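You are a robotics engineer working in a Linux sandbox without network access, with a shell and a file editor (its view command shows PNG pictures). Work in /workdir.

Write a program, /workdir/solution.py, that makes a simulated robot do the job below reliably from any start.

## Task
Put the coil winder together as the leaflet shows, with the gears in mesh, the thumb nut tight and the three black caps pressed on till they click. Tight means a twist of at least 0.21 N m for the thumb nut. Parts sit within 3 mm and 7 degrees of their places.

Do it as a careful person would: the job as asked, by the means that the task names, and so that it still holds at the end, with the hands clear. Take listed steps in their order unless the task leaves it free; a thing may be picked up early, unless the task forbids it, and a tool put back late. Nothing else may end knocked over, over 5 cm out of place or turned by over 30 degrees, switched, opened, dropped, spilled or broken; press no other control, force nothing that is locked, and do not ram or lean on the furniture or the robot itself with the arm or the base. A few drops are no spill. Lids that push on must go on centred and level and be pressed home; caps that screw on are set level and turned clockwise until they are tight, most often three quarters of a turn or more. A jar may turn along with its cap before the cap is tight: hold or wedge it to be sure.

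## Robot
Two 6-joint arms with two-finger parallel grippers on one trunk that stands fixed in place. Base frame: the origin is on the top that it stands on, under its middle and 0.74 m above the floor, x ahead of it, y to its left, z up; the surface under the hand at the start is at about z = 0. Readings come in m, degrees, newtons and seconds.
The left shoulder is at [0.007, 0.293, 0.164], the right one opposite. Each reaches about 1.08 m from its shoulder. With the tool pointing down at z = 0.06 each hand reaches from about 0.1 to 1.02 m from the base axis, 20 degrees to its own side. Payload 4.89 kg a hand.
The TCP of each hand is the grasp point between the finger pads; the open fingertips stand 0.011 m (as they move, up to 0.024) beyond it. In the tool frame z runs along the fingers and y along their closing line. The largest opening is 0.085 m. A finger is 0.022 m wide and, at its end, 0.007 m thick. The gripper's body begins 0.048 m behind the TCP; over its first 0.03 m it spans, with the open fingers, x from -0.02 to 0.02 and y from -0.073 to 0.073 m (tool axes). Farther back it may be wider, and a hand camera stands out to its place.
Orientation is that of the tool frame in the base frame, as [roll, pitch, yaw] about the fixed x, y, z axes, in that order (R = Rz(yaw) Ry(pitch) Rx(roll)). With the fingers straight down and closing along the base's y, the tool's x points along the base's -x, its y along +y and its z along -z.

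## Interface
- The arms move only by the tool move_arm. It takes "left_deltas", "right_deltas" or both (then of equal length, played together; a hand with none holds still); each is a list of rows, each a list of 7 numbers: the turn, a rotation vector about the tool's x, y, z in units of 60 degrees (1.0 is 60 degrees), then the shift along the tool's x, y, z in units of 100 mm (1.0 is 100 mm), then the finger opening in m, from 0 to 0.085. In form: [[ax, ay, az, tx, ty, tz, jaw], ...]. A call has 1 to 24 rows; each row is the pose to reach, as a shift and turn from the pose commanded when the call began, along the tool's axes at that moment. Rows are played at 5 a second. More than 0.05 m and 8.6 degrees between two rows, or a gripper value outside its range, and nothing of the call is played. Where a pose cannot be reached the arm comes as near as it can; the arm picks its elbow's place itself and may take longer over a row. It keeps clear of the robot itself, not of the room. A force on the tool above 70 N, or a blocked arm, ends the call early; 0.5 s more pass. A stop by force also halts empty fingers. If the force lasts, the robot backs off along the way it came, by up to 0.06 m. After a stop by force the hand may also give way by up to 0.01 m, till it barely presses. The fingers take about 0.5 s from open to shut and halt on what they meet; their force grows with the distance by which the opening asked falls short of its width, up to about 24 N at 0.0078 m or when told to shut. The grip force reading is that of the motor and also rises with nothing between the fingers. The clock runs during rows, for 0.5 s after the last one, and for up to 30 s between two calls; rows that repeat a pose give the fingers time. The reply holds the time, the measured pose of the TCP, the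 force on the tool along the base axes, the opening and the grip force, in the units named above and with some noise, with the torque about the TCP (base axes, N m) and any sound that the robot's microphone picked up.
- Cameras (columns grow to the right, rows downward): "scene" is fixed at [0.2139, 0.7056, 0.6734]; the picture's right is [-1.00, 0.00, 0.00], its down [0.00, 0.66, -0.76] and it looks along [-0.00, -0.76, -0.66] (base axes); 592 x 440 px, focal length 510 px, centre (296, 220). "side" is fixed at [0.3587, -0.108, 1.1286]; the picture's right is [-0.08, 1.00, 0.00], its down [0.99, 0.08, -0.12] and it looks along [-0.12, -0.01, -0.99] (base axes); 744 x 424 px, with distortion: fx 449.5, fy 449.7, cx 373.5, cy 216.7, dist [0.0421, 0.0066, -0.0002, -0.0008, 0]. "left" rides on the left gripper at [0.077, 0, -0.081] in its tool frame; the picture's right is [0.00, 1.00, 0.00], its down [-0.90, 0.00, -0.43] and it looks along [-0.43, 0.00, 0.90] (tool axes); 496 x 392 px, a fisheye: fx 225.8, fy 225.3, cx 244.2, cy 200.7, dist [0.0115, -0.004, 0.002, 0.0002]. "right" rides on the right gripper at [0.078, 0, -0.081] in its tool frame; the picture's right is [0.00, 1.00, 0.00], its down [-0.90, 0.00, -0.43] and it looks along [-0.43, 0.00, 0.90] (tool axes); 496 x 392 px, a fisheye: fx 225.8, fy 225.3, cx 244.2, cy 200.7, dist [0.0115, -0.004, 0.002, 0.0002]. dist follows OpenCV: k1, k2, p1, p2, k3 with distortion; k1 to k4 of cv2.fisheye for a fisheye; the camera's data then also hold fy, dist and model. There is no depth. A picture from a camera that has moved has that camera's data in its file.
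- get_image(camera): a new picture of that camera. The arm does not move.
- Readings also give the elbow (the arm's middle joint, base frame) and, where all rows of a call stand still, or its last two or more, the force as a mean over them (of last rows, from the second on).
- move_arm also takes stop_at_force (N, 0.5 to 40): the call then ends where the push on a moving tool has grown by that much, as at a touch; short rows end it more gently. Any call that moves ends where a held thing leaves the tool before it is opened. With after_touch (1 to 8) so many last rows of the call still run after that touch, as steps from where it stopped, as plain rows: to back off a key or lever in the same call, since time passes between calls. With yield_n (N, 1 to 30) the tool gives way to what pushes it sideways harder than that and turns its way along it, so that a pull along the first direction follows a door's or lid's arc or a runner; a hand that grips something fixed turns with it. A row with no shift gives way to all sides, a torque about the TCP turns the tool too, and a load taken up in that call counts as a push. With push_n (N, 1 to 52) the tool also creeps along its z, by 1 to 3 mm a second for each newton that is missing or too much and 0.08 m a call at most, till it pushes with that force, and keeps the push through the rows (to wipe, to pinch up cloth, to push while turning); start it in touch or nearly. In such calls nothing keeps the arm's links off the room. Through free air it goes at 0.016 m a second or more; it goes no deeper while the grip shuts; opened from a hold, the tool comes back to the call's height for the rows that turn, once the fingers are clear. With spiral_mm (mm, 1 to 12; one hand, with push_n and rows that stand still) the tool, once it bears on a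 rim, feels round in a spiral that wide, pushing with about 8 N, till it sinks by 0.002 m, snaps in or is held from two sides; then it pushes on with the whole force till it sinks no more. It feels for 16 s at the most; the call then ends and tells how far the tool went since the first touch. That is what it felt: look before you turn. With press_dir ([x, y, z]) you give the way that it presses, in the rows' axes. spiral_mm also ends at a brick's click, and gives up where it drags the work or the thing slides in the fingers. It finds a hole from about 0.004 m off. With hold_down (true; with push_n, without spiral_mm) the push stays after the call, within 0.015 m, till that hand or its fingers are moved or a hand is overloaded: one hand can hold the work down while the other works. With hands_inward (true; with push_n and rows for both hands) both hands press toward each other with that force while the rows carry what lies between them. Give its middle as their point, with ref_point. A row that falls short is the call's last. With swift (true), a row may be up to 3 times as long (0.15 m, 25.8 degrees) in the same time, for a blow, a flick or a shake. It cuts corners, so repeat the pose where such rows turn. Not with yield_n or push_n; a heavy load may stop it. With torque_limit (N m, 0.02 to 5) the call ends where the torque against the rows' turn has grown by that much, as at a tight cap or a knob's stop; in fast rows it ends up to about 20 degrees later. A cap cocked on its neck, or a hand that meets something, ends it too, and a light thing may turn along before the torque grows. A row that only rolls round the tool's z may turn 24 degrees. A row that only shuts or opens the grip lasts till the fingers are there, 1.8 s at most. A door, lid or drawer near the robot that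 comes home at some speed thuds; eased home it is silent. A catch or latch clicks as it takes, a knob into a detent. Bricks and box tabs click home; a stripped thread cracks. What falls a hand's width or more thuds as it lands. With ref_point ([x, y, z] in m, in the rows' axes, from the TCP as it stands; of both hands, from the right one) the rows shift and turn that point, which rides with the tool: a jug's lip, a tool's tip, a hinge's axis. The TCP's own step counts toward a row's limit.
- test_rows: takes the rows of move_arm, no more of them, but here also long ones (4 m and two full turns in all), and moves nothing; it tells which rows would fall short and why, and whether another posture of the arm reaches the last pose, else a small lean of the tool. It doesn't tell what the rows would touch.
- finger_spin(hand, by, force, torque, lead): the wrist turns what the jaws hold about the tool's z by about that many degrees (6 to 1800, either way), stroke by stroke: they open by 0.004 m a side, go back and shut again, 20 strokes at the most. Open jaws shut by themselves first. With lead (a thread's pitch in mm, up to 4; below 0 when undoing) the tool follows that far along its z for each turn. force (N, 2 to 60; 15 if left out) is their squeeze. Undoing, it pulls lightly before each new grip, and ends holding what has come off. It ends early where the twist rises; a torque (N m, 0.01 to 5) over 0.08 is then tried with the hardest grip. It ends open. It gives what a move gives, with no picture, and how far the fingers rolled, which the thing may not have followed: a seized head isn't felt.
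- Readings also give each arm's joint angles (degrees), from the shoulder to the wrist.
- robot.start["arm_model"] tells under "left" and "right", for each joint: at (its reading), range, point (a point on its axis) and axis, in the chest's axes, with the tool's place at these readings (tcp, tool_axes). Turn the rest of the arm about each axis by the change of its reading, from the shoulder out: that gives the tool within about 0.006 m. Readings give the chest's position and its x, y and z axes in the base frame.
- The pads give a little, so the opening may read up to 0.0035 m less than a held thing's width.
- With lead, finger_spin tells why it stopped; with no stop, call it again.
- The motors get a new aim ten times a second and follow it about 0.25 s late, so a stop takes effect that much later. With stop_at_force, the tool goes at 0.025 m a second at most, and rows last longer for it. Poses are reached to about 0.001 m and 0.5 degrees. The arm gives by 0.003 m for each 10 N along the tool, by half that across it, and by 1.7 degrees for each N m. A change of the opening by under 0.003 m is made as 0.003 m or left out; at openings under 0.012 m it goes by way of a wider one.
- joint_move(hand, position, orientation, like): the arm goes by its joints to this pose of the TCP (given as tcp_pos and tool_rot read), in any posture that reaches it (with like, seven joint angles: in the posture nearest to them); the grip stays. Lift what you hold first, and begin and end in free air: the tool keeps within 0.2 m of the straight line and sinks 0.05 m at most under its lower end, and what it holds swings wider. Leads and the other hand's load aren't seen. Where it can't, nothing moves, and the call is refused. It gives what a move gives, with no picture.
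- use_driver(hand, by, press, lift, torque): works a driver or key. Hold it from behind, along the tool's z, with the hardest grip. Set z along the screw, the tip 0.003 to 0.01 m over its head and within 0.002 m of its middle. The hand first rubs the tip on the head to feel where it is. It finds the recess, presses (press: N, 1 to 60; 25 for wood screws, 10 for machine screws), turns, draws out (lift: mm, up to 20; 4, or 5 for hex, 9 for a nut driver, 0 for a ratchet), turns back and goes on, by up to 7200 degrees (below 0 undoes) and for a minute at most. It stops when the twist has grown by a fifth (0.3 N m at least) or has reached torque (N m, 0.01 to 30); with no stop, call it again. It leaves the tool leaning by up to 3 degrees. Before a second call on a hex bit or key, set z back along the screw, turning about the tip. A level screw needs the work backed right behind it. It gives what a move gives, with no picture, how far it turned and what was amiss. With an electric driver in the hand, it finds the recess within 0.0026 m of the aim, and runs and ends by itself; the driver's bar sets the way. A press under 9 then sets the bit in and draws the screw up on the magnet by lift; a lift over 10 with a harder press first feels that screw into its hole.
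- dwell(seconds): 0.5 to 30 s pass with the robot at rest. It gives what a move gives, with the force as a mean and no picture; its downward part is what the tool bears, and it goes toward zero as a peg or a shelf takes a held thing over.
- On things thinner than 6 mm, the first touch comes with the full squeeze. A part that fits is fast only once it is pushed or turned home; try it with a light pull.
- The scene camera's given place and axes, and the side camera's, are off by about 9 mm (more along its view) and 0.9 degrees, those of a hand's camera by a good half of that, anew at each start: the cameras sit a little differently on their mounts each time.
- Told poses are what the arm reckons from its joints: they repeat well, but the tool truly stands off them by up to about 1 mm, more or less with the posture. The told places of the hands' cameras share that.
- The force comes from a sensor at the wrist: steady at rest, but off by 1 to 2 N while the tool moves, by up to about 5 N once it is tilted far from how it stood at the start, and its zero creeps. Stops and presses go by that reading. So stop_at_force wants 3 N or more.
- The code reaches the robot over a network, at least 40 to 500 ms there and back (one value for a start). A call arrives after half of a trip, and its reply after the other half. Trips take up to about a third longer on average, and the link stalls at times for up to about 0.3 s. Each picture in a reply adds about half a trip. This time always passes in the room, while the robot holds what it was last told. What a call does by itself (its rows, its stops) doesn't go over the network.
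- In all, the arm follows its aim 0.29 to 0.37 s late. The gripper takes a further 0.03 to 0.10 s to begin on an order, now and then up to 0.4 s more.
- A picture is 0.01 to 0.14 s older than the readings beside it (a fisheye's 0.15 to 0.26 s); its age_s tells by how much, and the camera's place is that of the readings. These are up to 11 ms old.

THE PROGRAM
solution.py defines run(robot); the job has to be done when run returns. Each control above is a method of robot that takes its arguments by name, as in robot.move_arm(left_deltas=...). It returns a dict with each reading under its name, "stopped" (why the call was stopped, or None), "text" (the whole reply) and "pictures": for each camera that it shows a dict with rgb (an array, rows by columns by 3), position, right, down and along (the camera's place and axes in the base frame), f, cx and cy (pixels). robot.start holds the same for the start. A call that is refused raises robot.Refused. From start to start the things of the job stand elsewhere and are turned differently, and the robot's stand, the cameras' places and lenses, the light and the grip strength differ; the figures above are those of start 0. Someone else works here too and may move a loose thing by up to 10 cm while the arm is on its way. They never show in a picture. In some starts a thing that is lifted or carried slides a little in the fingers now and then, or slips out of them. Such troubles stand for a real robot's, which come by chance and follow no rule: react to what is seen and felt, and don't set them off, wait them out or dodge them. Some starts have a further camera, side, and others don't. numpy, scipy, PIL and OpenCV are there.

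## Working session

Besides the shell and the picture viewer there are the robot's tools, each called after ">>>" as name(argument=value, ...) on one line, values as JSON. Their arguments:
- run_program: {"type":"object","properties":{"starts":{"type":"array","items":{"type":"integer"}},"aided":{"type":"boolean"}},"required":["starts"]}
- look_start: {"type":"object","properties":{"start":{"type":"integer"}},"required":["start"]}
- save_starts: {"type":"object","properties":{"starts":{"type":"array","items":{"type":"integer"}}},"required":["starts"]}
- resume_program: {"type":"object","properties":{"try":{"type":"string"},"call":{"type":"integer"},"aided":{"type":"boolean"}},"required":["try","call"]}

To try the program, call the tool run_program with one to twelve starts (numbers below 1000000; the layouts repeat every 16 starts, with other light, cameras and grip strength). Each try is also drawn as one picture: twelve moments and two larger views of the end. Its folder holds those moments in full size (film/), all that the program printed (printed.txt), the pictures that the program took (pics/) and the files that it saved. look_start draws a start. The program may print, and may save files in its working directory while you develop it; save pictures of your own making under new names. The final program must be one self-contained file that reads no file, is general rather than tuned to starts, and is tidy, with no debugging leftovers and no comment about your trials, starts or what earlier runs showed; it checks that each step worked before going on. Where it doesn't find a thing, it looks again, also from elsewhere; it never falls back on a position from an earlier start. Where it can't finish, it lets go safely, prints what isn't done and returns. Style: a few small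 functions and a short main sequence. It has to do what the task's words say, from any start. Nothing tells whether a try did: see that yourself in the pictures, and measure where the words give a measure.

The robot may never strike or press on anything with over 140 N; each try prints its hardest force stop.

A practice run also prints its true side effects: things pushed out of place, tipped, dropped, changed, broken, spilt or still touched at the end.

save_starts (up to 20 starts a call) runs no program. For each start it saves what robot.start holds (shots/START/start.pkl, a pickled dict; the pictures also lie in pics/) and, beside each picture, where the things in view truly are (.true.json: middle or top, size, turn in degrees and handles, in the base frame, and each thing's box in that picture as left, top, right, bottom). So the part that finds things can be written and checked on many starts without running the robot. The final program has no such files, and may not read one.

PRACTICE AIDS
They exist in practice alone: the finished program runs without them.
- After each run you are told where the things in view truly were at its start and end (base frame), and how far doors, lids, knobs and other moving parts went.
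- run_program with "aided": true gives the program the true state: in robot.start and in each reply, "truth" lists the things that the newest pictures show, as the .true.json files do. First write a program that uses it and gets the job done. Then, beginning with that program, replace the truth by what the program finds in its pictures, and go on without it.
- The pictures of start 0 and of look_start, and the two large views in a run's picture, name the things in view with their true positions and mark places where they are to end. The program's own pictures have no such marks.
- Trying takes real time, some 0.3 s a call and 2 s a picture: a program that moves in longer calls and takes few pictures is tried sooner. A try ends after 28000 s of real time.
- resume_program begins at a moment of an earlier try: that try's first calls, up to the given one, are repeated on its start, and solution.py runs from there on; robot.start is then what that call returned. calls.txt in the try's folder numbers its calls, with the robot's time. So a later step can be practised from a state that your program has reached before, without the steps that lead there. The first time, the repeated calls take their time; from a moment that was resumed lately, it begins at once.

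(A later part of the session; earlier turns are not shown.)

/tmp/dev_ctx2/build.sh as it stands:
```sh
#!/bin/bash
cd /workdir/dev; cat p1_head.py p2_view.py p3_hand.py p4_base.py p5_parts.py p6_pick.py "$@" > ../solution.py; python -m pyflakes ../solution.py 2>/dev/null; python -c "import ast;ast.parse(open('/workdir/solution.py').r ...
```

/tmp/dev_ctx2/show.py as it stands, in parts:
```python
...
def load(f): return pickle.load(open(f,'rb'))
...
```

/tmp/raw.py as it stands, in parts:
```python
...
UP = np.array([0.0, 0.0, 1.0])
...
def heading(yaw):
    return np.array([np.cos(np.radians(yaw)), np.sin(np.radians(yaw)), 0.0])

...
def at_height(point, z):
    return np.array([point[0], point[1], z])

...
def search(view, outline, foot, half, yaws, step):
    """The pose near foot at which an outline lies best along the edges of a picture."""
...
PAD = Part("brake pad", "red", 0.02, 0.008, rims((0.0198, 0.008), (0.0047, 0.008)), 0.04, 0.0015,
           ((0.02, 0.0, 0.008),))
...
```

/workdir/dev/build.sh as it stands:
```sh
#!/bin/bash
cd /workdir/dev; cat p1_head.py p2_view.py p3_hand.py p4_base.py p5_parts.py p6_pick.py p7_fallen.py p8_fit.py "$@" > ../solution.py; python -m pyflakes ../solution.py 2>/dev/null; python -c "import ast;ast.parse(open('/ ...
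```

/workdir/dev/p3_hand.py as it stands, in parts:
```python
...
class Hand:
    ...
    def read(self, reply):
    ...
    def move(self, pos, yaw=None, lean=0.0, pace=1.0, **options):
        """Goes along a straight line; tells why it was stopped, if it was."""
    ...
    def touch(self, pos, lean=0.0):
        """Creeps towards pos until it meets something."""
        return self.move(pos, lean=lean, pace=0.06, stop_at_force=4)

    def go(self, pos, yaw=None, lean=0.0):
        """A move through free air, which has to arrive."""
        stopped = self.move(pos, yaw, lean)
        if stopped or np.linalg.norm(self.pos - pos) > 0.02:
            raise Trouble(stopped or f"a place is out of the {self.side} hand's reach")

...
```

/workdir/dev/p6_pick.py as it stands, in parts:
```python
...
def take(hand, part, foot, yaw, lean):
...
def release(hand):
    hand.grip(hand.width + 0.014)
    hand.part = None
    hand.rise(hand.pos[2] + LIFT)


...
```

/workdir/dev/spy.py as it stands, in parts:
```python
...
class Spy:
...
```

View /workdir/runs/044_start325/film.png

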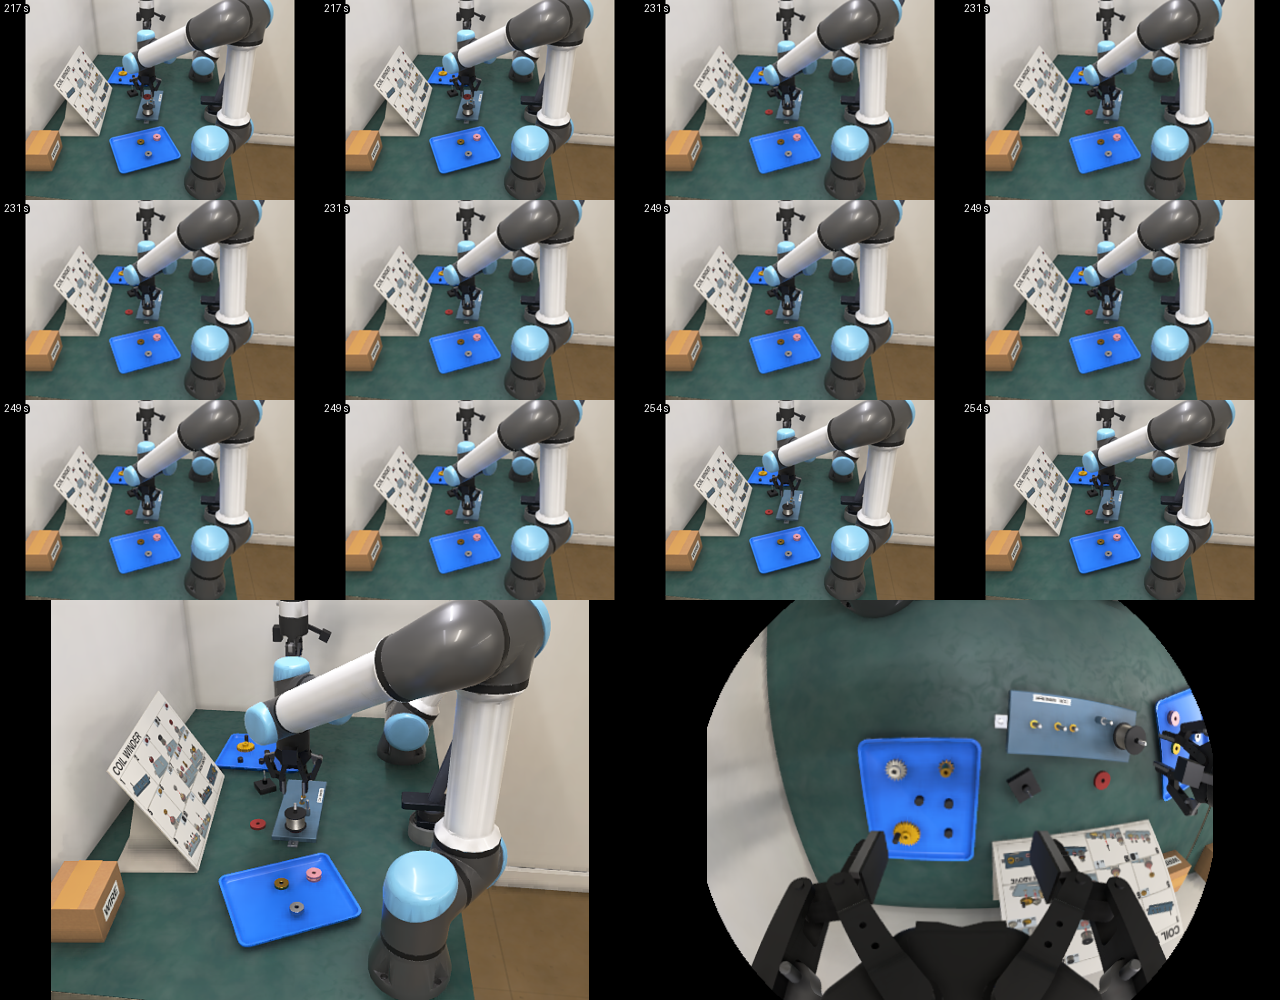

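```bash
cd /workdir/dev && cat > probe.py <<'EOF'

def run(robot):
    spy = Spy(robot)
    if 'arm_model' not in spy.start:
        spy.start = {**spy.start, 'arm_model': {s: {'point': [[0.007, y, 0.0]]} for s, y in (('left', 0.293), ('right', -0.293))}}
    hand = Hand(spy, 'left'); hand.jaw = 0.0365
    def see(tag=''):
        r = robot.get_image(camera='left')
        for t in r.get('truth') or []:
            if t['name'] in ('brake pad',) and t['centre'][2] > 0.03: print(tag, (hand.pos * 1e3).round(1), hand.width, t['centre'], t['tilt'], t['yaw'])
    see()
    aim = np.array([0.3278, 0.0272, 0.104])
    for dx, dy in ((0.5, -0.5), (1.2, 0), (1.5, -1.0), (0.6, 1.2), (0, -1.5), (-0.6, 0), (-1.2, 0), (-1.8, 0), (-2.4, 0), (-0.8, 1.2), (-0.8, 2), (-0.8, -1.2)):
        a = aim + np.array([dx, dy, 0]) / 1000
        hand.go(at_height(hand.pos, 0.116)); hand.go(at_height(a, 0.116))
        s = hand.touch(a); see(f'tap {dx} {dy} {"STOP" if s else "in"}')
    hand.go(at_height(hand.pos, 0.125)); see()
EOF
./build.sh spy.py probe.py
```

```text
(no output)
```

>>> resume_program(try="042_start325", call=126, aided=true)

```text
start 325: the program ran to its end; ended at 282 s after 51 calls; force stops 0; side effects: win pad0 is still touched; picture: runs/045_start325/film.png
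truly, at the start (base frame, m): brake pad middle [0.222, 0.274, 0.008], turned -63.0 degrees; brake pad middle [0.397, 0.26, 0.008], turned -63.0 degrees; wire spool middle [0.354, 0.334, 0.024], turned -63.0 degrees; pressure plate middle [0.33, 0.227, 0.008], turned -63.0 degrees; guide pulley middle [0.263, 0.193, 0.011], turned -63.0 degrees; chuck pinion middle [0.409, -0.308, 0.022], turned -91.0 degrees; idler gear middle [0.412, -0.398, 0.014], turned -91.0 degrees; crank gear middle [0.547, -0.391, 0.023], turned -91.0 degrees; winding mandrel middle [0.441, -0.166, 0.032], turned -56.0 degrees; thumb nut middle [0.285, 0.305, 0.012], turned -63.0 degrees; push cap middle [0.479, -0.305, 0.011], turned -91.0 degrees; push cap middle [0.473, -0.36, 0.011], turned -91.0 degrees; push cap middle [0.544, -0.306, 0.011], turned -91.0 degrees; mandrel holder middle [0.441, -0.166, 0.009], turned -56.0 degrees; leaflet middle [0.642, 0.003, 0.133], turned -84.0 degrees; gear tray middle [0.483, -0.36, 0.008], turned -91.0 degrees
truly, at the end (base frame, m): brake pad middle [0.327, 0.027, 0.11], turned 76.0 degrees; wire spool middle [0.327, 0.028, 0.042], turned 44.0 degrees; pressure plate middle [0.33, 0.227, 0.008], turned -63.0 degrees; guide pulley middle [0.263, 0.193, 0.011], turned -63.0 degrees; chuck pinion middle [0.409, -0.308, 0.022], turned -91.0 degrees; idler gear middle [0.412, -0.398, 0.014], turned -91.0 degrees; crank gear middle [0.547, -0.391, 0.023], turned -91.0 degrees; winding mandrel middle [0.441, -0.166, 0.032], turned -56.0 degrees; thumb nut middle [0.285, 0.305, 0.012], turned -63.0 degrees; push cap middle [0.479, -0.305, 0.011], turned -91.0 degrees; push cap middle [0.473, -0.36, 0.011], turned -91.0 degrees; push cap middle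 [0.544, -0.306, 0.011], turned -91.0 degrees; mandrel holder middle [0.441, -0.166, 0.009], turned -56.0 degrees; spool parts tray middle [0.31, 0.267, 0.008], turned -63.0 degrees; leaflet middle [0.642, 0.003, 0.133], turned -84.0 degrees; gear tray middle [0.483, -0.36, 0.008], turned -91.0 degrees
 [328.1  27.  124. ] 0.036 [0.328, 0.028, 0.104] 0 75.0
tap 0.5 -0.5 STOP [328.4  26.8 110.6] 0.0355 [0.328, 0.028, 0.091] 1 75.0
tap 1.2 0 STOP [329.4  27.  111.3] 0.0355 [0.329, 0.028, 0.093] 1 75.0
tap 1.5 -1.0 STOP [329.3  26.  109. ] 0.036 [0.329, 0.027, 0.094] 6 75.0
tap 0.6 1.2 STOP [328.8  28.1 107.8] 0.036 [0.328, 0.029, 0.092] 3 75.0
tap 0 -1.5 STOP [327.4  26.1 106.2] 0.036 [0.327, 0.027, 0.091] 6 75.0
tap -0.6 0 in [327.   27.  104.5] 0.0355 [0.327, 0.028, 0.09] 6 75.0
tap -1.2 0 in [326.9  27.  104.7] 0.0355 [0.327, 0.028, 0.09] 6 75.0
tap -1.8 0 STOP [326.1  27.1 106.7] 0.036 [0.326, 0.028, 0.091] 6 76.0
tap -2.4 0 STOP [325.3  28.  106.8] 0.036 [0.325, 0.029, 0.092] 6 76.0
tap -0.8 1.2 in [327.1  28.9 105.2] 0.036 [0.327, 0.03, 0.091] 3 76.0
tap -0.8 2 in [326.9  28.8 105.4] 0.036 [0.327, 0.03, 0.091] 4 76.0
tap -0.8 -1.2 in [327.1  26.7 104.5] 0.036 [0.327, 0.027, 0.09] 1 76.0
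 [326.9  26.4 124.5] 0.036 [0.327, 0.027, 0.11] 0 76.0
```

```bash
cd /workdir/dev && cat > t74.py <<'EOF'
import glob,re,sys,collections
out=[]
for f in sorted(glob.glob('../runs/0[1-4]*/log.txt')):
    step=None;n=0
    L=open(f).read().split('\n')
    for i,l in enumerate(L):
        if l.startswith('# STEP'):
            step=l[7:];n+=1
        if step=='brake pad' and l.startswith('# foot') and 'seat' in l:
            foot=float(l.split()[2]); seat=float(l.split()[4])
            nxt=[x for x in L[i:i+14] if x.startswith('# on post')]
            out.append((foot,seat,f.split('/')[2],'STOP' if 'FORCE' in L[i-1] or 'stopped' in L[i-1] else '',nxt[0][2:40] if nxt else ''))
print(len(out))
print(collections.Counter((round(o[0]*1000),o[1]) for o in out).most_common())
for o in sorted(out):
    if 0.066<o[0]<0.0853 or (o[1]<0.02 and 0.025<o[0]<0.066): print(o)
EOF
python t74.py | cut -c1-900 | tail -50
```

```text
161
[((61, 0.062), 28), ((19, 0.014), 21), ((18, 0.014), 15), ((20, 0.014), 13), ((62, 0.062), 12), ((86, 0.062), 10), ((60, 0.062), 9), ((71, 0.014), 7), ((86, 0.014), 5), ((71, 0.062), 4), ((82, 0.062), 3), ((58, 0.014), 2), ((81, 0.062), 2), ((66, 0.062), 2), ((66, 0.014), 2), ((70, 0.062), 2), ((82, 0.014), 2), ((23, 0.014), 1), ((73, 0.014), 1), ((64, 0.062), 1), ((42, 0.014), 1), ((87, 0.062), 1), ((70, 0.014), 1), ((65, 0.014), 1), ((69, 0.062), 1), ((81, 0.014), 1), ((80, 0.062), 1), ((77, 0.062), 1), ((64, 0.014), 1), ((28, 0.014), 1), ((85, 0.062), 1), ((56, 0.014), 1), ((80, 0.014), 1), ((33, 0.014), 1), ((87, 0.014), 1), ((43, 0.014), 1), ((30, 0.014), 1), ((59, 0.062), 1), ((46, 0.014), 1)]
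(0.0281, 0.014, '033_start301', 'STOP', 'on post [0.7397 0.0133] seat 0.014')
(0.0297, 0.014, '034_start313', 'STOP', 'on post [0.7945 0.012 ] seat 0.014')
(0.0332, 0.014, '034_start311', 'STOP', 'on post [0.7397 0.0124] seat 0.014')
(0.0422, 0.014, '015_start10', 'STOP', 'on post [0.8082 0.0197] seat 0.014')
(0.0427, 0.014, '034_start312', 'STOP', 'on post [0.8356 0.0187] seat 0.014')
(0.0459, 0.014, '042_start407', 'STOP', 'on post [0.7671 0.0168] seat 0.014')
(0.0563, 0.014, '034_start303', 'STOP', 'on post [0.8356 0.0198] seat 0.014')
(0.0583, 0.014, '012_start10', 'STOP', 'on post 0.74 0.0188 seat 0.014')
(0.0584, 0.014, '012_start0', 'STOP', 'on post 0.78 0.0177 seat 0.014')
(0.064, 0.014, '032_start219', 'STOP', 'on post [0.7397 0.02  ] seat 0.014')
(0.0654, 0.014, '017_start10', 'STOP', 'on post [0.7945 0.0202] seat 0.014')
(0.0656, 0.014, '039_start322', 'STOP', 'on post [0.7808 0.0177] seat 0.014')
(0.0657, 0.014, '032_start234', 'STOP', 'on post [0.8493 0.0175] seat 0.014')
(0.0665, 0.062, '032_start104', 'STOP', 'on post [0.6438 0.0618] seat 0.062')
(0.0693, 0.062, '017_start10', 'STOP', 'on post [0.7123 0.0618] seat 0.062')
(0.0701, 0.014, '016_start7', 'STOP', 'on post [0.7945 0.0186] seat 0.014')
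(0.0701, 0.062, '039_start317', 'STOP', 'on post [0.726  0.0616] seat 0.062')
(0.0701, 0.062, '039_start318', 'STOP', 'on post [0.7808 0.0627] seat 0.062')
(0.0706, 0.014, '017_start14', 'STOP', 'on post [0.7945 0.0185] seat 0.014')
(0.0707, 0.014, '013_start3', 'STOP', 'on post 0.7 0.0189 seat 0.014')
(0.0707, 0.014, '033_start303', 'STOP', 'on post [0.7945 0.0202] seat 0.014')
(0.0707, 0.062, '034_start303', 'STOP', 'on post [0.6575 0.0618] seat 0.062')
(0.0707, 0.062, '034_start311', 'STOP', 'on post [0.7397 0.0629] seat 0.062')
(0.0708, 0.014, '015_start26', 'STOP', 'on post [0.7945 0.0184] seat 0.014')
(0.0709, 0.014, '042_start326', 'STOP', 'on post [0.7534 0.0181] seat 0.014')
(0.0709, 0.062, '032_start219', 'STOP', 'on post [0.726 0.062] seat 0.062')
(0.071, 0.014, '039_start321', 'STOP', 'on post [0.7671 0.0182] seat 0.014')
(0.0711, 0.062, '042_start329', 'STOP', 'on post [0.7945 0.0613] seat 0.062')
(0.0713, 0.014, '028_start105', 'STOP', 'on post [0.7945 0.0171] seat 0.014')
(0.0734, 0.014, '013_start33', 'STOP', 'on post 0.75 0.0183 seat 0.014')
(0.077, 0.062, '032_start213', 'STOP', 'on post [0.6301 0.0615] seat 0.062')
(0.0795, 0.014, '034_start309', 'STOP', 'on post [0.6575 0.014 ] seat 0.014')
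(0.0804, 0.062, '032_start208', 'STOP', 'on post [0.6301 0.063 ] seat 0.062')
(0.0807, 0.062, '032_start234', 'STOP', 'on post [0.7534 0.0618] seat 0.062')
(0.081, 0.014, '032_start208', 'STOP', 'on post [0.7397 0.0176] seat 0.014')
(0.0813, 0.062, '015_start26', 'STOP', 'on post [0.6986 0.062 ] seat 0.062')
(0.0815, 0.062, '033_start302', 'STOP', 'on post [0.7397 0.0619] seat 0.062')
(0.0817, 0.014, '039_start319', 'STOP', 'on post [0.7945 0.0178] seat 0.014')
(0.0817, 0.062, '032_start221', 'STOP', 'on post [0.7123 0.0616] seat 0.062')
(0.0818, 0.014, '042_start324', 'STOP', 'on post [0.6849 0.0193] seat 0.014')
(0.0821, 0.062, '034_start312', 'STOP', 'on post [0.6575 0.0617] seat 0.062')
```

```bash
cd /workdir/dev && cat > t75.py <<'EOF'
import glob,re,sys,collections,numpy as np
np.set_printoptions(precision=2,suppress=True)
P=lambda l: np.array(re.search(r'p=\[([^\]]*)\]',l).group(1).split(),float)
D=collections.defaultdict(list); E=collections.defaultdict(list); N=collections.Counter()
for f in sorted(glob.glob('../runs/0[2-4]*/log.txt')):
    step=None;n=0
    L=[l for l in open(f).read().split('\n')]
    for i,l in enumerate(L):
        if l.startswith('# STEP'):
            step=l[7:];n+=1
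        if 'touch<lower' in l and 'carry' in L[i-1]:
            E[n,step].append(np.r_[(P(l)-P(L[i-1]))[:2]]); N[n,step]+=1
        if 'lower<fit' in l and "'spiral_mm': 4" in l:
            prev=[x for x in L[max(0,i-3):i] if 'touch<lower' in x]
            if prev: D[n,step].append((P(l)-P(prev[-1]))[:2])
for k in sorted(E):
    if N[k]<20: continue
    d=np.array(D[k]) if D[k] else np.zeros((1,2)); e=np.array(E[k])
    print(k,N[k],'drift',e.mean(0),e.std(0),'| spirals',len(D[k]),'median',np.median(d,0),'sd',d.std(0))
EOF
python t75.py
```

```text
(1, 'brake pad') 53 drift [ 0.2  -0.32] [0.44 0.44] | spirals 5 median [-0.5 -0.2] sd [0.31 0.52]
(2, 'spool') 53 drift [ 0.08 -0.41] [0.33 0.35] | spirals 6 median [-0.45 -0.65] sd [0.39 2.47]
(3, 'brake pad') 53 drift [ 0.22 -0.28] [0.43 0.39] | spirals 9 median [-0.6  0.8] sd [1.25 1.66]
(4, 'pressure plate') 50 drift [ 0.23 -0.36] [0.46 0.44] | spirals 2 median [ 0.1  -0.55] sd [0.5  0.45]
(5, 'thumb nut') 51 drift [-0.07 -0.25] [0.47 0.56] | spirals 1 median [0.1 0. ] sd [0. 0.]
(6, 'guide pulley') 47 drift [ 0.05 -0.23] [0.44 0.48] | spirals 12 median [-0.65  0.55] sd [0.31 0.74]
(7, 'chuck pinion') 46 drift [-0.06  0.16] [0.44 0.54] | spirals 4 median [-0.35 -0.75] sd [0.39 0.32]
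(8, 'idler gear') 45 drift [-0.01 -0.07] [0.46 0.45] | spirals 27 median [-0.2 -0.6] sd [0.46 0.54]
(9, 'crank gear') 45 drift [-0.04  0.37] [0.36 0.44] | spirals 15 median [-0.5  0.2] sd [0.23 0.8 ]
(10, 'cap') 45 drift [-0.16 -0.02] [0.47 0.43] | spirals 37 median [-0.4 -0.9] sd [0.35 0.49]
(11, 'cap') 45 drift [-0.01  0.08] [0.43 0.48] | spirals 44 median [-0.4 -0.8] sd [0.38 0.93]
(12, 'cap') 45 drift [0.37 0.19] [0.38 0.46] | spirals 44 median [-0.3 -0.9] sd [0.46 1.01]
(13, 'mandrel') 45 drift [0.02 0.11] [0.51 0.43] | spirals 0 median [0. 0.] sd [0. 0.]
```

```bash
cd /workdir/dev && cat > t76.py <<'EOF'
import glob,re,sys,collections,numpy as np
np.set_printoptions(precision=2,suppress=True)
P=lambda l: np.array(re.search(r'p=\[([^\]]*)\]',l).group(1).split(),float)
D=collections.defaultdict(list)
for f in sorted(glob.glob('../runs/0[2-4]*/log.txt')):
    step=None;n=0
    T=open(f).read(); L=T.split('\n')
    pts=[np.array(m,float) for m in re.findall(r'(?:wire spool|brake pad|pressure plate|thumb nut) \[(-?\d+), (-?\d+), (?:42|41|18|66|65|73|74|85)\] yaw \S+ tilt [01]\b',T)]
    if len(pts)<3: continue
    post=np.mean(pts,0)
    for i,l in enumerate(L):
        if l.startswith('# STEP'):
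            step=l[7:];n+=1
        if 'touch<lower' in l and 'carry' in L[i-1] and n in (1,2,3,4):
            foot=float([x for x in L[i:i+4] if x.startswith('# foot')][0].split()[2])
            yaw=float(re.search(r' y=(\S+)',l).group(1))
            D[step,foot>0.079].append(np.r_[P(l)[:2]-post,yaw])
for k in sorted(D):
    d=np.array(D[k]); print(k,len(d),d[:,:2].mean(0),d[:,:2].std(0), d[:,2].min(), d[:,2].max())
print(np.array(D['brake pad',True]))
EOF
python t76.py
```

```text
('brake pad', False) 82 [ 0.01 -0.57] [0.38 0.54] 89.5 90.5
('brake pad', True) 22 [ 0.28 -0.3 ] [0.3  0.71] 89.7 90.3
('pressure plate', False) 48 [ 0.12 -0.57] [0.44 0.47] 89.7 90.5
('pressure plate', True) 2 [ 0.14 -0.61] [0.56 0.69] 89.9 90.0
('spool', False) 47 [ 0.11 -0.57] [0.38 0.51] 89.6 90.5
('spool', True) 5 [ 0.15 -0.16] [0.28 0.52] 89.9 90.2
[[-0.2  -0.7  90.3 ]
 [ 0.3  -0.51 90.  ]
 [ 0.3  -0.7  89.9 ]
 [ 0.1  -1.1  90.  ]
 [ 0.2  -0.5  90.1 ]
 [ 0.1  -0.1  89.9 ]
 [ 0.4  -0.4  89.7 ]
 [ 0.3  -0.38 90.1 ]
 [ 0.1  -1.4  90.1 ]
 [-0.23  0.   90.1 ]
 [ 0.4  -0.45 90.1 ]
 [ 0.4  -1.2  90.  ]
 [ 0.1   0.9  90.  ]
 [ 0.3   0.6  90.3 ]
 [ 1.3   0.   90.2 ]
 [ 0.2   1.5  89.8 ]
 [ 0.25  0.1  89.7 ]
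 [ 0.4  -0.7  90.1 ]
 [ 0.48 -0.7  89.9 ]
 [-0.02  0.6  90.3 ]
 [ 0.4  -1.3  90.3 ]
 [ 0.5  -0.1  90.1 ]]
```

```bash
cd /workdir/dev && cat > probe.py <<'EOF'

def run(robot):
    spy = Spy(robot)
    if 'arm_model' not in spy.start:
        spy.start = {**spy.start, 'arm_model': {s: {'point': [[0.007, y, 0.0]]} for s, y in (('left', 0.293), ('right', -0.293))}}
    hand = Hand(spy, 'left'); hand.jaw = 0.0365
    hand.load = np.array([0, 0, 0.0241]); hand.part = PAD
    def see(tag=''):
        r = robot.get_image(camera='left')
        for t in r.get('truth') or []:
            if t['name'] in ('brake pad',) and t['centre'][2] > 0.03:
                if tag: print(tag, (hand.pos * 1e3).round(1), round(hand.foot[2], 4), t['centre'], t['tilt'])
                return t
    post = np.array([0.3272, 0.0274, 0.0])
    for r, th in ((1.0, 0), (1.3, 180), (1.3, 90), (1.3, 270), (1.6, 45), (1.6, 135), (1.6, 225), (1.6, 315), (1.3, 0), (1.0, 100), (1.0, 200), (1.0, 300)):
        goal = post + r / 1000 * heading(th) + (0.059 + hand.load[2]) * UP
        hand.go(at_height(goal, 0.124))
        hand.touch(goal); feet = [round(hand.foot[2] * 1e3)]
        for k in range(10):
            if hand.foot[2] < 0.074: break
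            aim = goal + 0.0011 * heading(137.5 * k) * (1 + 0.06 * k)
            hand.go(at_height(aim, hand.pos[2] + 0.004))
            hand.touch(aim); feet.append(round(hand.foot[2] * 1e3))
        see(f'{r} {th} {feet}')
        release(hand)
        t = see()
        if not t or t['centre'][2] > 0.067 or t['tilt'] > 5:
            print('BAD', t and (t['centre'], t['tilt'])); return
        take(hand, PAD, at_height(post, 0.062), 90.0, 0.0)
        hand.move(at_height(hand.pos, 0.124), pace=0.3)
EOF
./build.sh spy.py probe.py
```

```text
(no output)
```

>>> resume_program(try="042_start325", call=126, aided=true)

```text
start 325: the program crashed; ended at 377 s after 97 calls; force stops 0; side effects: win pad0 is still touched; picture: runs/046_start325/film.png
truly, at the start (base frame, m): brake pad middle [0.222, 0.274, 0.008], turned -63.0 degrees; brake pad middle [0.397, 0.26, 0.008], turned -63.0 degrees; wire spool middle [0.354, 0.334, 0.024], turned -63.0 degrees; pressure plate middle [0.33, 0.227, 0.008], turned -63.0 degrees; guide pulley middle [0.263, 0.193, 0.011], turned -63.0 degrees; chuck pinion middle [0.409, -0.308, 0.022], turned -91.0 degrees; idler gear middle [0.412, -0.398, 0.014], turned -91.0 degrees; crank gear middle [0.547, -0.391, 0.023], turned -91.0 degrees; winding mandrel middle [0.441, -0.166, 0.032], turned -56.0 degrees; thumb nut middle [0.285, 0.305, 0.012], turned -63.0 degrees; push cap middle [0.479, -0.305, 0.011], turned -91.0 degrees; push cap middle [0.473, -0.36, 0.011], turned -91.0 degrees; push cap middle [0.544, -0.306, 0.011], turned -91.0 degrees; mandrel holder middle [0.441, -0.166, 0.009], turned -56.0 degrees; leaflet middle [0.642, 0.003, 0.133], turned -84.0 degrees; gear tray middle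 [0.483, -0.36, 0.008], turned -91.0 degrees
truly, at the end (base frame, m): brake pad middle [0.327, 0.028, 0.066], turned 75.0 degrees; wire spool middle [0.327, 0.028, 0.042], turned 43.0 degrees; pressure plate middle [0.33, 0.227, 0.008], turned -63.0 degrees; guide pulley middle [0.263, 0.193, 0.011], turned -63.0 degrees; chuck pinion middle [0.409, -0.308, 0.022], turned -91.0 degrees; idler gear middle [0.412, -0.398, 0.014], turned -91.0 degrees; crank gear middle [0.547, -0.391, 0.023], turned -91.0 degrees; winding mandrel middle [0.441, -0.166, 0.032], turned -56.0 degrees; thumb nut middle [0.285, 0.305, 0.012], turned -63.0 degrees; push cap middle [0.479, -0.305, 0.011], turned -91.0 degrees; push cap middle [0.473, -0.36, 0.011], turned -91.0 degrees; push cap middle [0.544, -0.306, 0.011], turned -91.0 degrees; mandrel holder middle [0.441, -0.166, 0.009], turned -56.0 degrees; spool parts tray middle [0.31, 0.267, 0.008], turned -63.0 degrees; leaflet middle [0.642, 0.003, 0.133], turned -84.0 degrees; gear tray middle [0.483, -0.36, 0.008], turned -91.0 degrees
1.0 0 [86, 86, 82, 83, 83, 61] [327.3  27.3  85.5] 0.0614 [0.327, 0.028, 0.07] 5
1.3 180 [81, 84, 87, 69] [325.8  26.6  93.3] 0.0693 [0.327, 0.028, 0.066] 0
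1.3 90 [87, 86, 87, 61] [327.5  27.2  85.8] 0.0611 [0.327, 0.028, 0.066] 0
1.3 270 [89, 89, 69] [327.  27.  94.] 0.0694 [0.327, 0.027, 0.076] 5
1.6 45 [87, 86, 84, 84, 83, 76, 75, 77, 78, 78, 72] [327.8  28.8  96.2] 0.072 [0.327, 0.028, 0.079] 3
Traceback (most recent call last):
  File "solution.py", line 1420, in run
    take(hand, PAD, at_height(post, 0.062), 90.0, 0.0)
    ~~~~^^^^^^^^^^^^^^^^^^^^^^^^^^^^^^^^^^^^^^^^^^^^^^
  File "solution.py", line 755, in take
    raise Trouble("it is not in the hand")
<run_path>.Trouble: it is not in the hand
```

```bash
cd /workdir/dev && cat > probe.py <<'EOF'

def run(robot):
    spy = Spy(robot)
    if 'arm_model' not in spy.start:
        spy.start = {**spy.start, 'arm_model': {s: {'point': [[0.007, y, 0.0]]} for s, y in (('left', 0.293), ('right', -0.293))}}
    hand = Hand(spy, 'left'); hand.jaw = 0.0365
    hand.load = np.array([0, 0, 0.0241]); hand.part = PAD
    def see(tag=''):
        r = robot.get_image(camera='left')
        for t in r.get('truth') or []:
            if t['name'] in ('brake pad',) and t['centre'][2] > 0.03:
                if tag: print(tag, (hand.pos * 1e3).round(1), round(hand.foot[2], 4), t['centre'], t['tilt'])
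                return t
    post = np.array([0.3272, 0.0274, 0.0])
    for r, th in ((1.0, 0), (1.3, 180), (1.3, 90), (1.3, 270), (1.6, 45), (1.6, 135), (1.6, 225), (1.6, 315), (1.3, 0), (1.0, 100), (1.0, 200), (1.0, 300)):
        goal = post + r / 1000 * heading(th) + (0.059 + hand.load[2]) * UP
        hand.go(at_height(goal, 0.124))
        hand.touch(goal); feet = [round(hand.foot[2] * 1e3)]
        for k in range(10):
            if hand.foot[2] < 0.074: break
            aim = goal + 0.0011 * heading(137.5 * k) * (1 + 0.06 * k)
            hand.go(at_height(aim, hand.pos[2] + 0.003))
            if not hand.move(hand.pos - 0.011 * UP, pace=0.02, stop_at_force=3):
                hand.touch(at_height(hand.pos, goal[2]))
            feet.append(round(hand.foot[2] * 1e3))
        see(f'{r} {th} {feet}')
        release(hand)
        t = see()
        if not t or t['centre'][2] > 0.067 or t['tilt'] > 5:
            print('BAD', t and (t['centre'], t['tilt'])); return
        for k in range(4):
            try: take(hand, PAD, at_height(post, 0.062), 90.0, 0.0); break
            except Trouble: release(hand)
        hand.move(at_height(hand.pos, 0.124), pace=0.3)
EOF
./build.sh spy.py probe.py; tail -8 ../runs/046_start325/log.txt | cut -c1-200
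```

```text
80 l 363s touch {'stop_at_force': 4} p=[328.8  28.5 102.4] y=89.9 t=0.1 F=[-5.4, -0.6, 1.4] Tz=-0.03 w=36.0 g=2.8 stopped in row 4 (left hand): FORCE
81 l 364s   p=[327.6  29.7 105.5] y=89.8 t=0.1 F=[-5.8, -1.1, -1.4] Tz=-0.06 w=36.0 g=2.9 
82 l 367s touch {'stop_at_force': 4} p=[327.8  28.8  96.2] y=89.9 t=0.3 F=[-2.4, -0.3, -1.1] Tz=-0.04 w=35.5 g=1.2 stopped in row 8 (left hand): FORCE
83 l 370s grip<release  p=[327.9  28.8  96.2] y=89.9 t=0.4 F=[0.5, 0.2, 0.3] Tz=-0.03 w=49.7 g=0.1 
84 l 371s rise<release  p=[328.9  29.8 157.4] y=89.9 t=0.5 F=[-0.2, 0.1, 0.1] Tz=-0.04 w=49.7 g=0.1 
85 l 373s take  p=[327.6  27.7 130.8] y=89.9 t=0.2 F=[-0.1, 0.1, 0.5] Tz=-0.02 w=54.5 g=0.0 
86 l 376s take {'stop_at_force': 5} p=[327.4  27.5  85.8] y=90.4 t=0.4 F=[-0.5, -0.8, 0.9] Tz=-0.03 w=54.5 g=0.1 
87 l 377s grip<close_on  p=[327.4  27.5  86.1] y=90.4 t=0.4 F=[-0.6, -0.6, 1.7] Tz=-0.02 w=35.5 g=2.3 
```

>>> resume_program(try="042_start325", call=126, aided=true)

```text
start 325: the program ran to its end; ended at 662 s after 245 calls; force stops 0; side effects: win pad0 is still touched; picture: runs/047_start325/film.png
truly, at the start (base frame, m): brake pad middle [0.222, 0.274, 0.008], turned -63.0 degrees; brake pad middle [0.397, 0.26, 0.008], turned -63.0 degrees; wire spool middle [0.354, 0.334, 0.024], turned -63.0 degrees; pressure plate middle [0.33, 0.227, 0.008], turned -63.0 degrees; guide pulley middle [0.263, 0.193, 0.011], turned -63.0 degrees; chuck pinion middle [0.409, -0.308, 0.022], turned -91.0 degrees; idler gear middle [0.412, -0.398, 0.014], turned -91.0 degrees; crank gear middle [0.547, -0.391, 0.023], turned -91.0 degrees; winding mandrel middle [0.441, -0.166, 0.032], turned -56.0 degrees; thumb nut middle [0.285, 0.305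, 0.012], turned -63.0 degrees; push cap middle [0.479, -0.305, 0.011], turned -91.0 degrees; push cap middle [0.473, -0.36, 0.011], turned -91.0 degrees; push cap middle [0.544, -0.306, 0.011], turned -91.0 degrees; mandrel holder middle [0.441, -0.166, 0.009], turned -56.0 degrees; leaflet middle [0.642, 0.003, 0.133], turned -84.0 degrees; gear tray middle [0.483, -0.36, 0.008], turned -91.0 degrees
truly, at the end (base frame, m): brake pad middle [0.327, 0.027, 0.103], turned 45.0 degrees; wire spool middle [0.327, 0.028, 0.042], turned 44.0 degrees; pressure plate middle [0.33, 0.227, 0.008], turned -63.0 degrees; guide pulley middle [0.263, 0.193, 0.011], turned -63.0 degrees; chuck pinion middle [0.409, -0.308, 0.022], turned -91.0 degrees; idler gear middle [0.412, -0.398, 0.014], turned -91.0 degrees; crank gear middle [0.547, -0.391, 0.023], turned -91.0 degrees; winding mandrel middle [0.441, -0.166, 0.032], turned -56.0 degrees; thumb nut middle [0.285, 0.305, 0.012], turned -63.0 degrees; push cap middle [0.479, -0.305, 0.011], turned -91.0 degrees; push cap middle [0.473, -0.36, 0.011], turned -91.0 degrees; push cap middle [0.544, -0.306, 0.011], turned -91.0 degrees; mandrel holder middle [0.441, -0.166, 0.009], turned -56.0 degrees; spool parts tray middle [0.31, 0.267, 0.008], turned -63.0 degrees; leaflet middle [0.642, 0.003, 0.133], turned -84.0 degrees; gear tray middle [0.483, -0.36, 0.008], turned -91.0 degrees
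1.0 0 [86, 86, 84, 85, 85, 61] [327.6  26.6  85.4] 0.0613 [0.327, 0.028, 0.068] 0
1.3 180 [88, 89, 90, 89, 62] [327.4  28.   86.7] 0.0621 [0.327, 0.028, 0.067] 0
1.3 90 [68] [327.3  28.6  93.1] 0.0683 [0.327, 0.028, 0.066] 0
1.3 270 [86, 88, 86, 82, 83, 83, 83, 74, 73] [326.8  24.2  97.7] 0.0734 [0.327, 0.028, 0.075] 5
1.6 45 [88, 88, 87, 88, 88, 86, 88, 88, 87, 88, 85] [327.2  28.8 109.9] 0.0855 [0.327, 0.029, 0.09] 9
1.6 135 [86, 70] [327.1  27.9  94.7] 0.0698 [0.327, 0.028, 0.074] 2
1.6 225 [80, 61] [327.2  25.6  85.6] 0.0611 [0.327, 0.028, 0.067] 0
1.6 315 [91, 92, 90, 91, 91, 89, 91, 90, 90, 91, 65] [327.4  26.6  89.5] 0.0654 [0.327, 0.028, 0.068] 0
1.3 0 [90, 89, 88, 89, 89, 88, 90, 88, 88, 89, 62] [327.1  27.9  86.3] 0.0618 [0.327, 0.028, 0.067] 0
1.0 100 [61] [327.2  28.8  85.8] 0.0612 [0.327, 0.028, 0.066] 0
1.0 200 [88, 89, 89, 90, 63] [327.1  27.5  87. ] 0.0628 [0.327, 0.028, 0.067] 0
1.0 300 [68] [327.4  26.7  92.8] 0.0678 [0.327, 0.028, 0.066] 0
```

```bash
cd /workdir/dev && cat > probe.py <<'EOF'

def run(robot):
    spy = Spy(robot)
    if 'arm_model' not in spy.start:
        spy.start = {**spy.start, 'arm_model': {s: {'point': [[0.007, y, 0.0]]} for s, y in (('left', 0.293), ('right', -0.293))}}
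    hand = Hand(spy, 'left'); hand.jaw = 0.0365
    hand.load = np.array([0, 0, 0.0241]); hand.part = PAD
    def see(tag=''):
        r = robot.get_image(camera='left')
        for t in r.get('truth') or []:
            if t['name'] in ('brake pad',) and t['centre'][2] > 0.03:
                if tag: print(tag, (hand.pos * 1e3).round(1), round(hand.foot[2], 4), t['centre'], t['tilt'], end=' ')
                return t
    post = np.array([0.3272, 0.0274, 0.0])
    for r, th in ((1.0, 0), (1.3, 180), (1.3, 90), (1.3, 270), (1.6, 45), (1.6, 135), (1.6, 225), (1.6, 315), (1.3, 0), (2.0, 0), (2.0, 90), (2.0, 180), (2.0, 270), (2.5, 45), (2.5, 135), (2.5, 225), (2.5, 315), (3, 0), (3, 90), (3, 180), (3, 270)):
        goal = post + r / 1000 * heading(th) + (0.059 + hand.load[2]) * UP
        hand.go(at_height(goal, 0.124))
        hand.touch(goal)
        see(f'{r} {th}')
        release(hand)
        t = see()
        print('->', t and (t['centre'], t['tilt']))
        if not t or t['centre'][2] > 0.067 or t['tilt'] > 5:
            print('BAD'); return
        for k in range(4):
            try: take(hand, PAD, at_height(post, 0.062), 90.0, 0.0); break
            except Trouble: release(hand)
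        hand.move(at_height(hand.pos, 0.124), pace=0.3)
EOF
./build.sh spy.py probe.py
```

```text
(no output)
```

>>> resume_program(try="042_start325", call=126, aided=true)

```text
start 325: the program ran to its end; ended at 459 s after 149 calls; force stops 0; side effects: none; picture: runs/048_start325/film.png
truly, at the start (base frame, m): brake pad middle [0.222, 0.274, 0.008], turned -63.0 degrees; brake pad middle [0.397, 0.26, 0.008], turned -63.0 degrees; wire spool middle [0.354, 0.334, 0.024], turned -63.0 degrees; pressure plate middle [0.33, 0.227, 0.008], turned -63.0 degrees; guide pulley middle [0.263, 0.193, 0.011], turned -63.0 degrees; chuck pinion middle [0.409, -0.308, 0.022], turned -91.0 degrees; idler gear middle [0.412, -0.398, 0.014], turned -91.0 degrees; crank gear middle [0.547, -0.391, 0.023], turned -91.0 degrees; winding mandrel middle [0.441, -0.166, 0.032], turned -56.0 degrees; thumb nut middle [0.285, 0.305, 0.012], turned -63.0 degrees; push cap middle [0.479, -0.305, 0.011], turned -91.0 degrees; push cap middle [0.473, -0.36, 0.011], turned -91.0 degrees; push cap middle [0.544, -0.306, 0.011], turned -91.0 degrees; mandrel holder middle [0.441, -0.166, 0.009], turned -56.0 degrees; leaflet middle [0.642, 0.003, 0.133], turned -84.0 degrees; gear tray middle [0.483, -0.36, 0.008], turned -91.0 degrees
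truly, at the end (base frame, m): brake pad middle [0.427, 0.049, 0.004], turned 95.0 degrees; wire spool middle [0.327, 0.028, 0.042], turned 45.0 degrees; pressure plate middle [0.33, 0.227, 0.008], turned -63.0 degrees; guide pulley middle [0.263, 0.193, 0.011], turned -63.0 degrees; chuck pinion middle [0.409, -0.308, 0.022], turned -91.0 degrees; idler gear middle [0.412, -0.398, 0.014], turned -91.0 degrees; crank gear middle [0.547, -0.391, 0.023], turned -91.0 degrees; winding mandrel middle [0.441, -0.166, 0.032], turned -56.0 degrees; thumb nut middle [0.285, 0.305, 0.012], turned -63.0 degrees; push cap middle [0.479, -0.305, 0.011], turned -91.0 degrees; push cap middle [0.473, -0.36, 0.011], turned -91.0 degrees; push cap middle [0.544, -0.306, 0.011], turned -91.0 degrees; mandrel holder middle [0.441, -0.166, 0.009], turned -56.0 degrees; spool parts tray middle [0.31, 0.267, 0.008], turned -63.0 degrees; leaflet middle [0.642, 0.003, 0.133], turned -84.0 degrees; gear tray middle [0.483, -0.36, 0.008], turned -91.0 degrees
1.0 0 [328.2  27.9 110.3] 0.0862 [0.328, 0.028, 0.093] 6 -> ([0.327, 0.028, 0.066], 0)
1.3 180 [326.1  27.4 111.4] 0.0875 [0.326, 0.027, 0.092] 3 -> ([0.327, 0.028, 0.066], 0)
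1.3 90 [327.4  28.4 109.1] 0.0851 [0.327, 0.028, 0.085] 3 -> ([0.327, 0.028, 0.066], 0)
1.3 270 [327.2  26.   93. ] 0.069 [0.327, 0.028, 0.066] 0 -> ([0.327, 0.028, 0.066], 0)
1.6 45 [327.8  28.3 108.4] 0.0843 [0.327, 0.029, 0.092] 13 -> ([0.327, 0.028, 0.066], 0)
1.6 135 [326.9  28.7 106.2] 0.0819 [0.327, 0.028, 0.086] 1 -> ([0.327, 0.028, 0.066], 0)
1.6 225 [326.2  25.8 109.1] 0.0851 [0.326, 0.026, 0.091] 11 -> ([0.327, 0.028, 0.066], 0)
1.6 315 [328.1  25.7 110.1] 0.0862 [0.328, 0.027, 0.092] 8 -> ([0.327, 0.027, 0.066], 0)
1.3 0 [328.7  27.7  92.4] 0.069 [0.327, 0.028, 0.065] 0 -> ([0.327, 0.028, 0.066], 0)
2.0 0 [329.4  26.8 112.3] 0.0883 [0.329, 0.027, 0.094] 0 -> ([0.327, 0.027, 0.066], 0)
2.0 90 [327.4  29.5 109.1] 0.085 [0.327, 0.029, 0.09] 9 -> ([0.327, 0.028, 0.066], 0)
2.0 180 [325.5  27.  111.5] 0.0874 [0.325, 0.028, 0.092] 1 -> ([0.327, 0.028, 0.066], 0)
2.0 270 [327.3  25.2 106.3] 0.0822 [0.327, 0.028, 0.087] 17 -> ([0.327, 0.028, 0.066], 0)
2.5 45 [329.4  28.7 112.6] 0.0886 [0.329, 0.029, 0.093] 1 -> None
BAD
```

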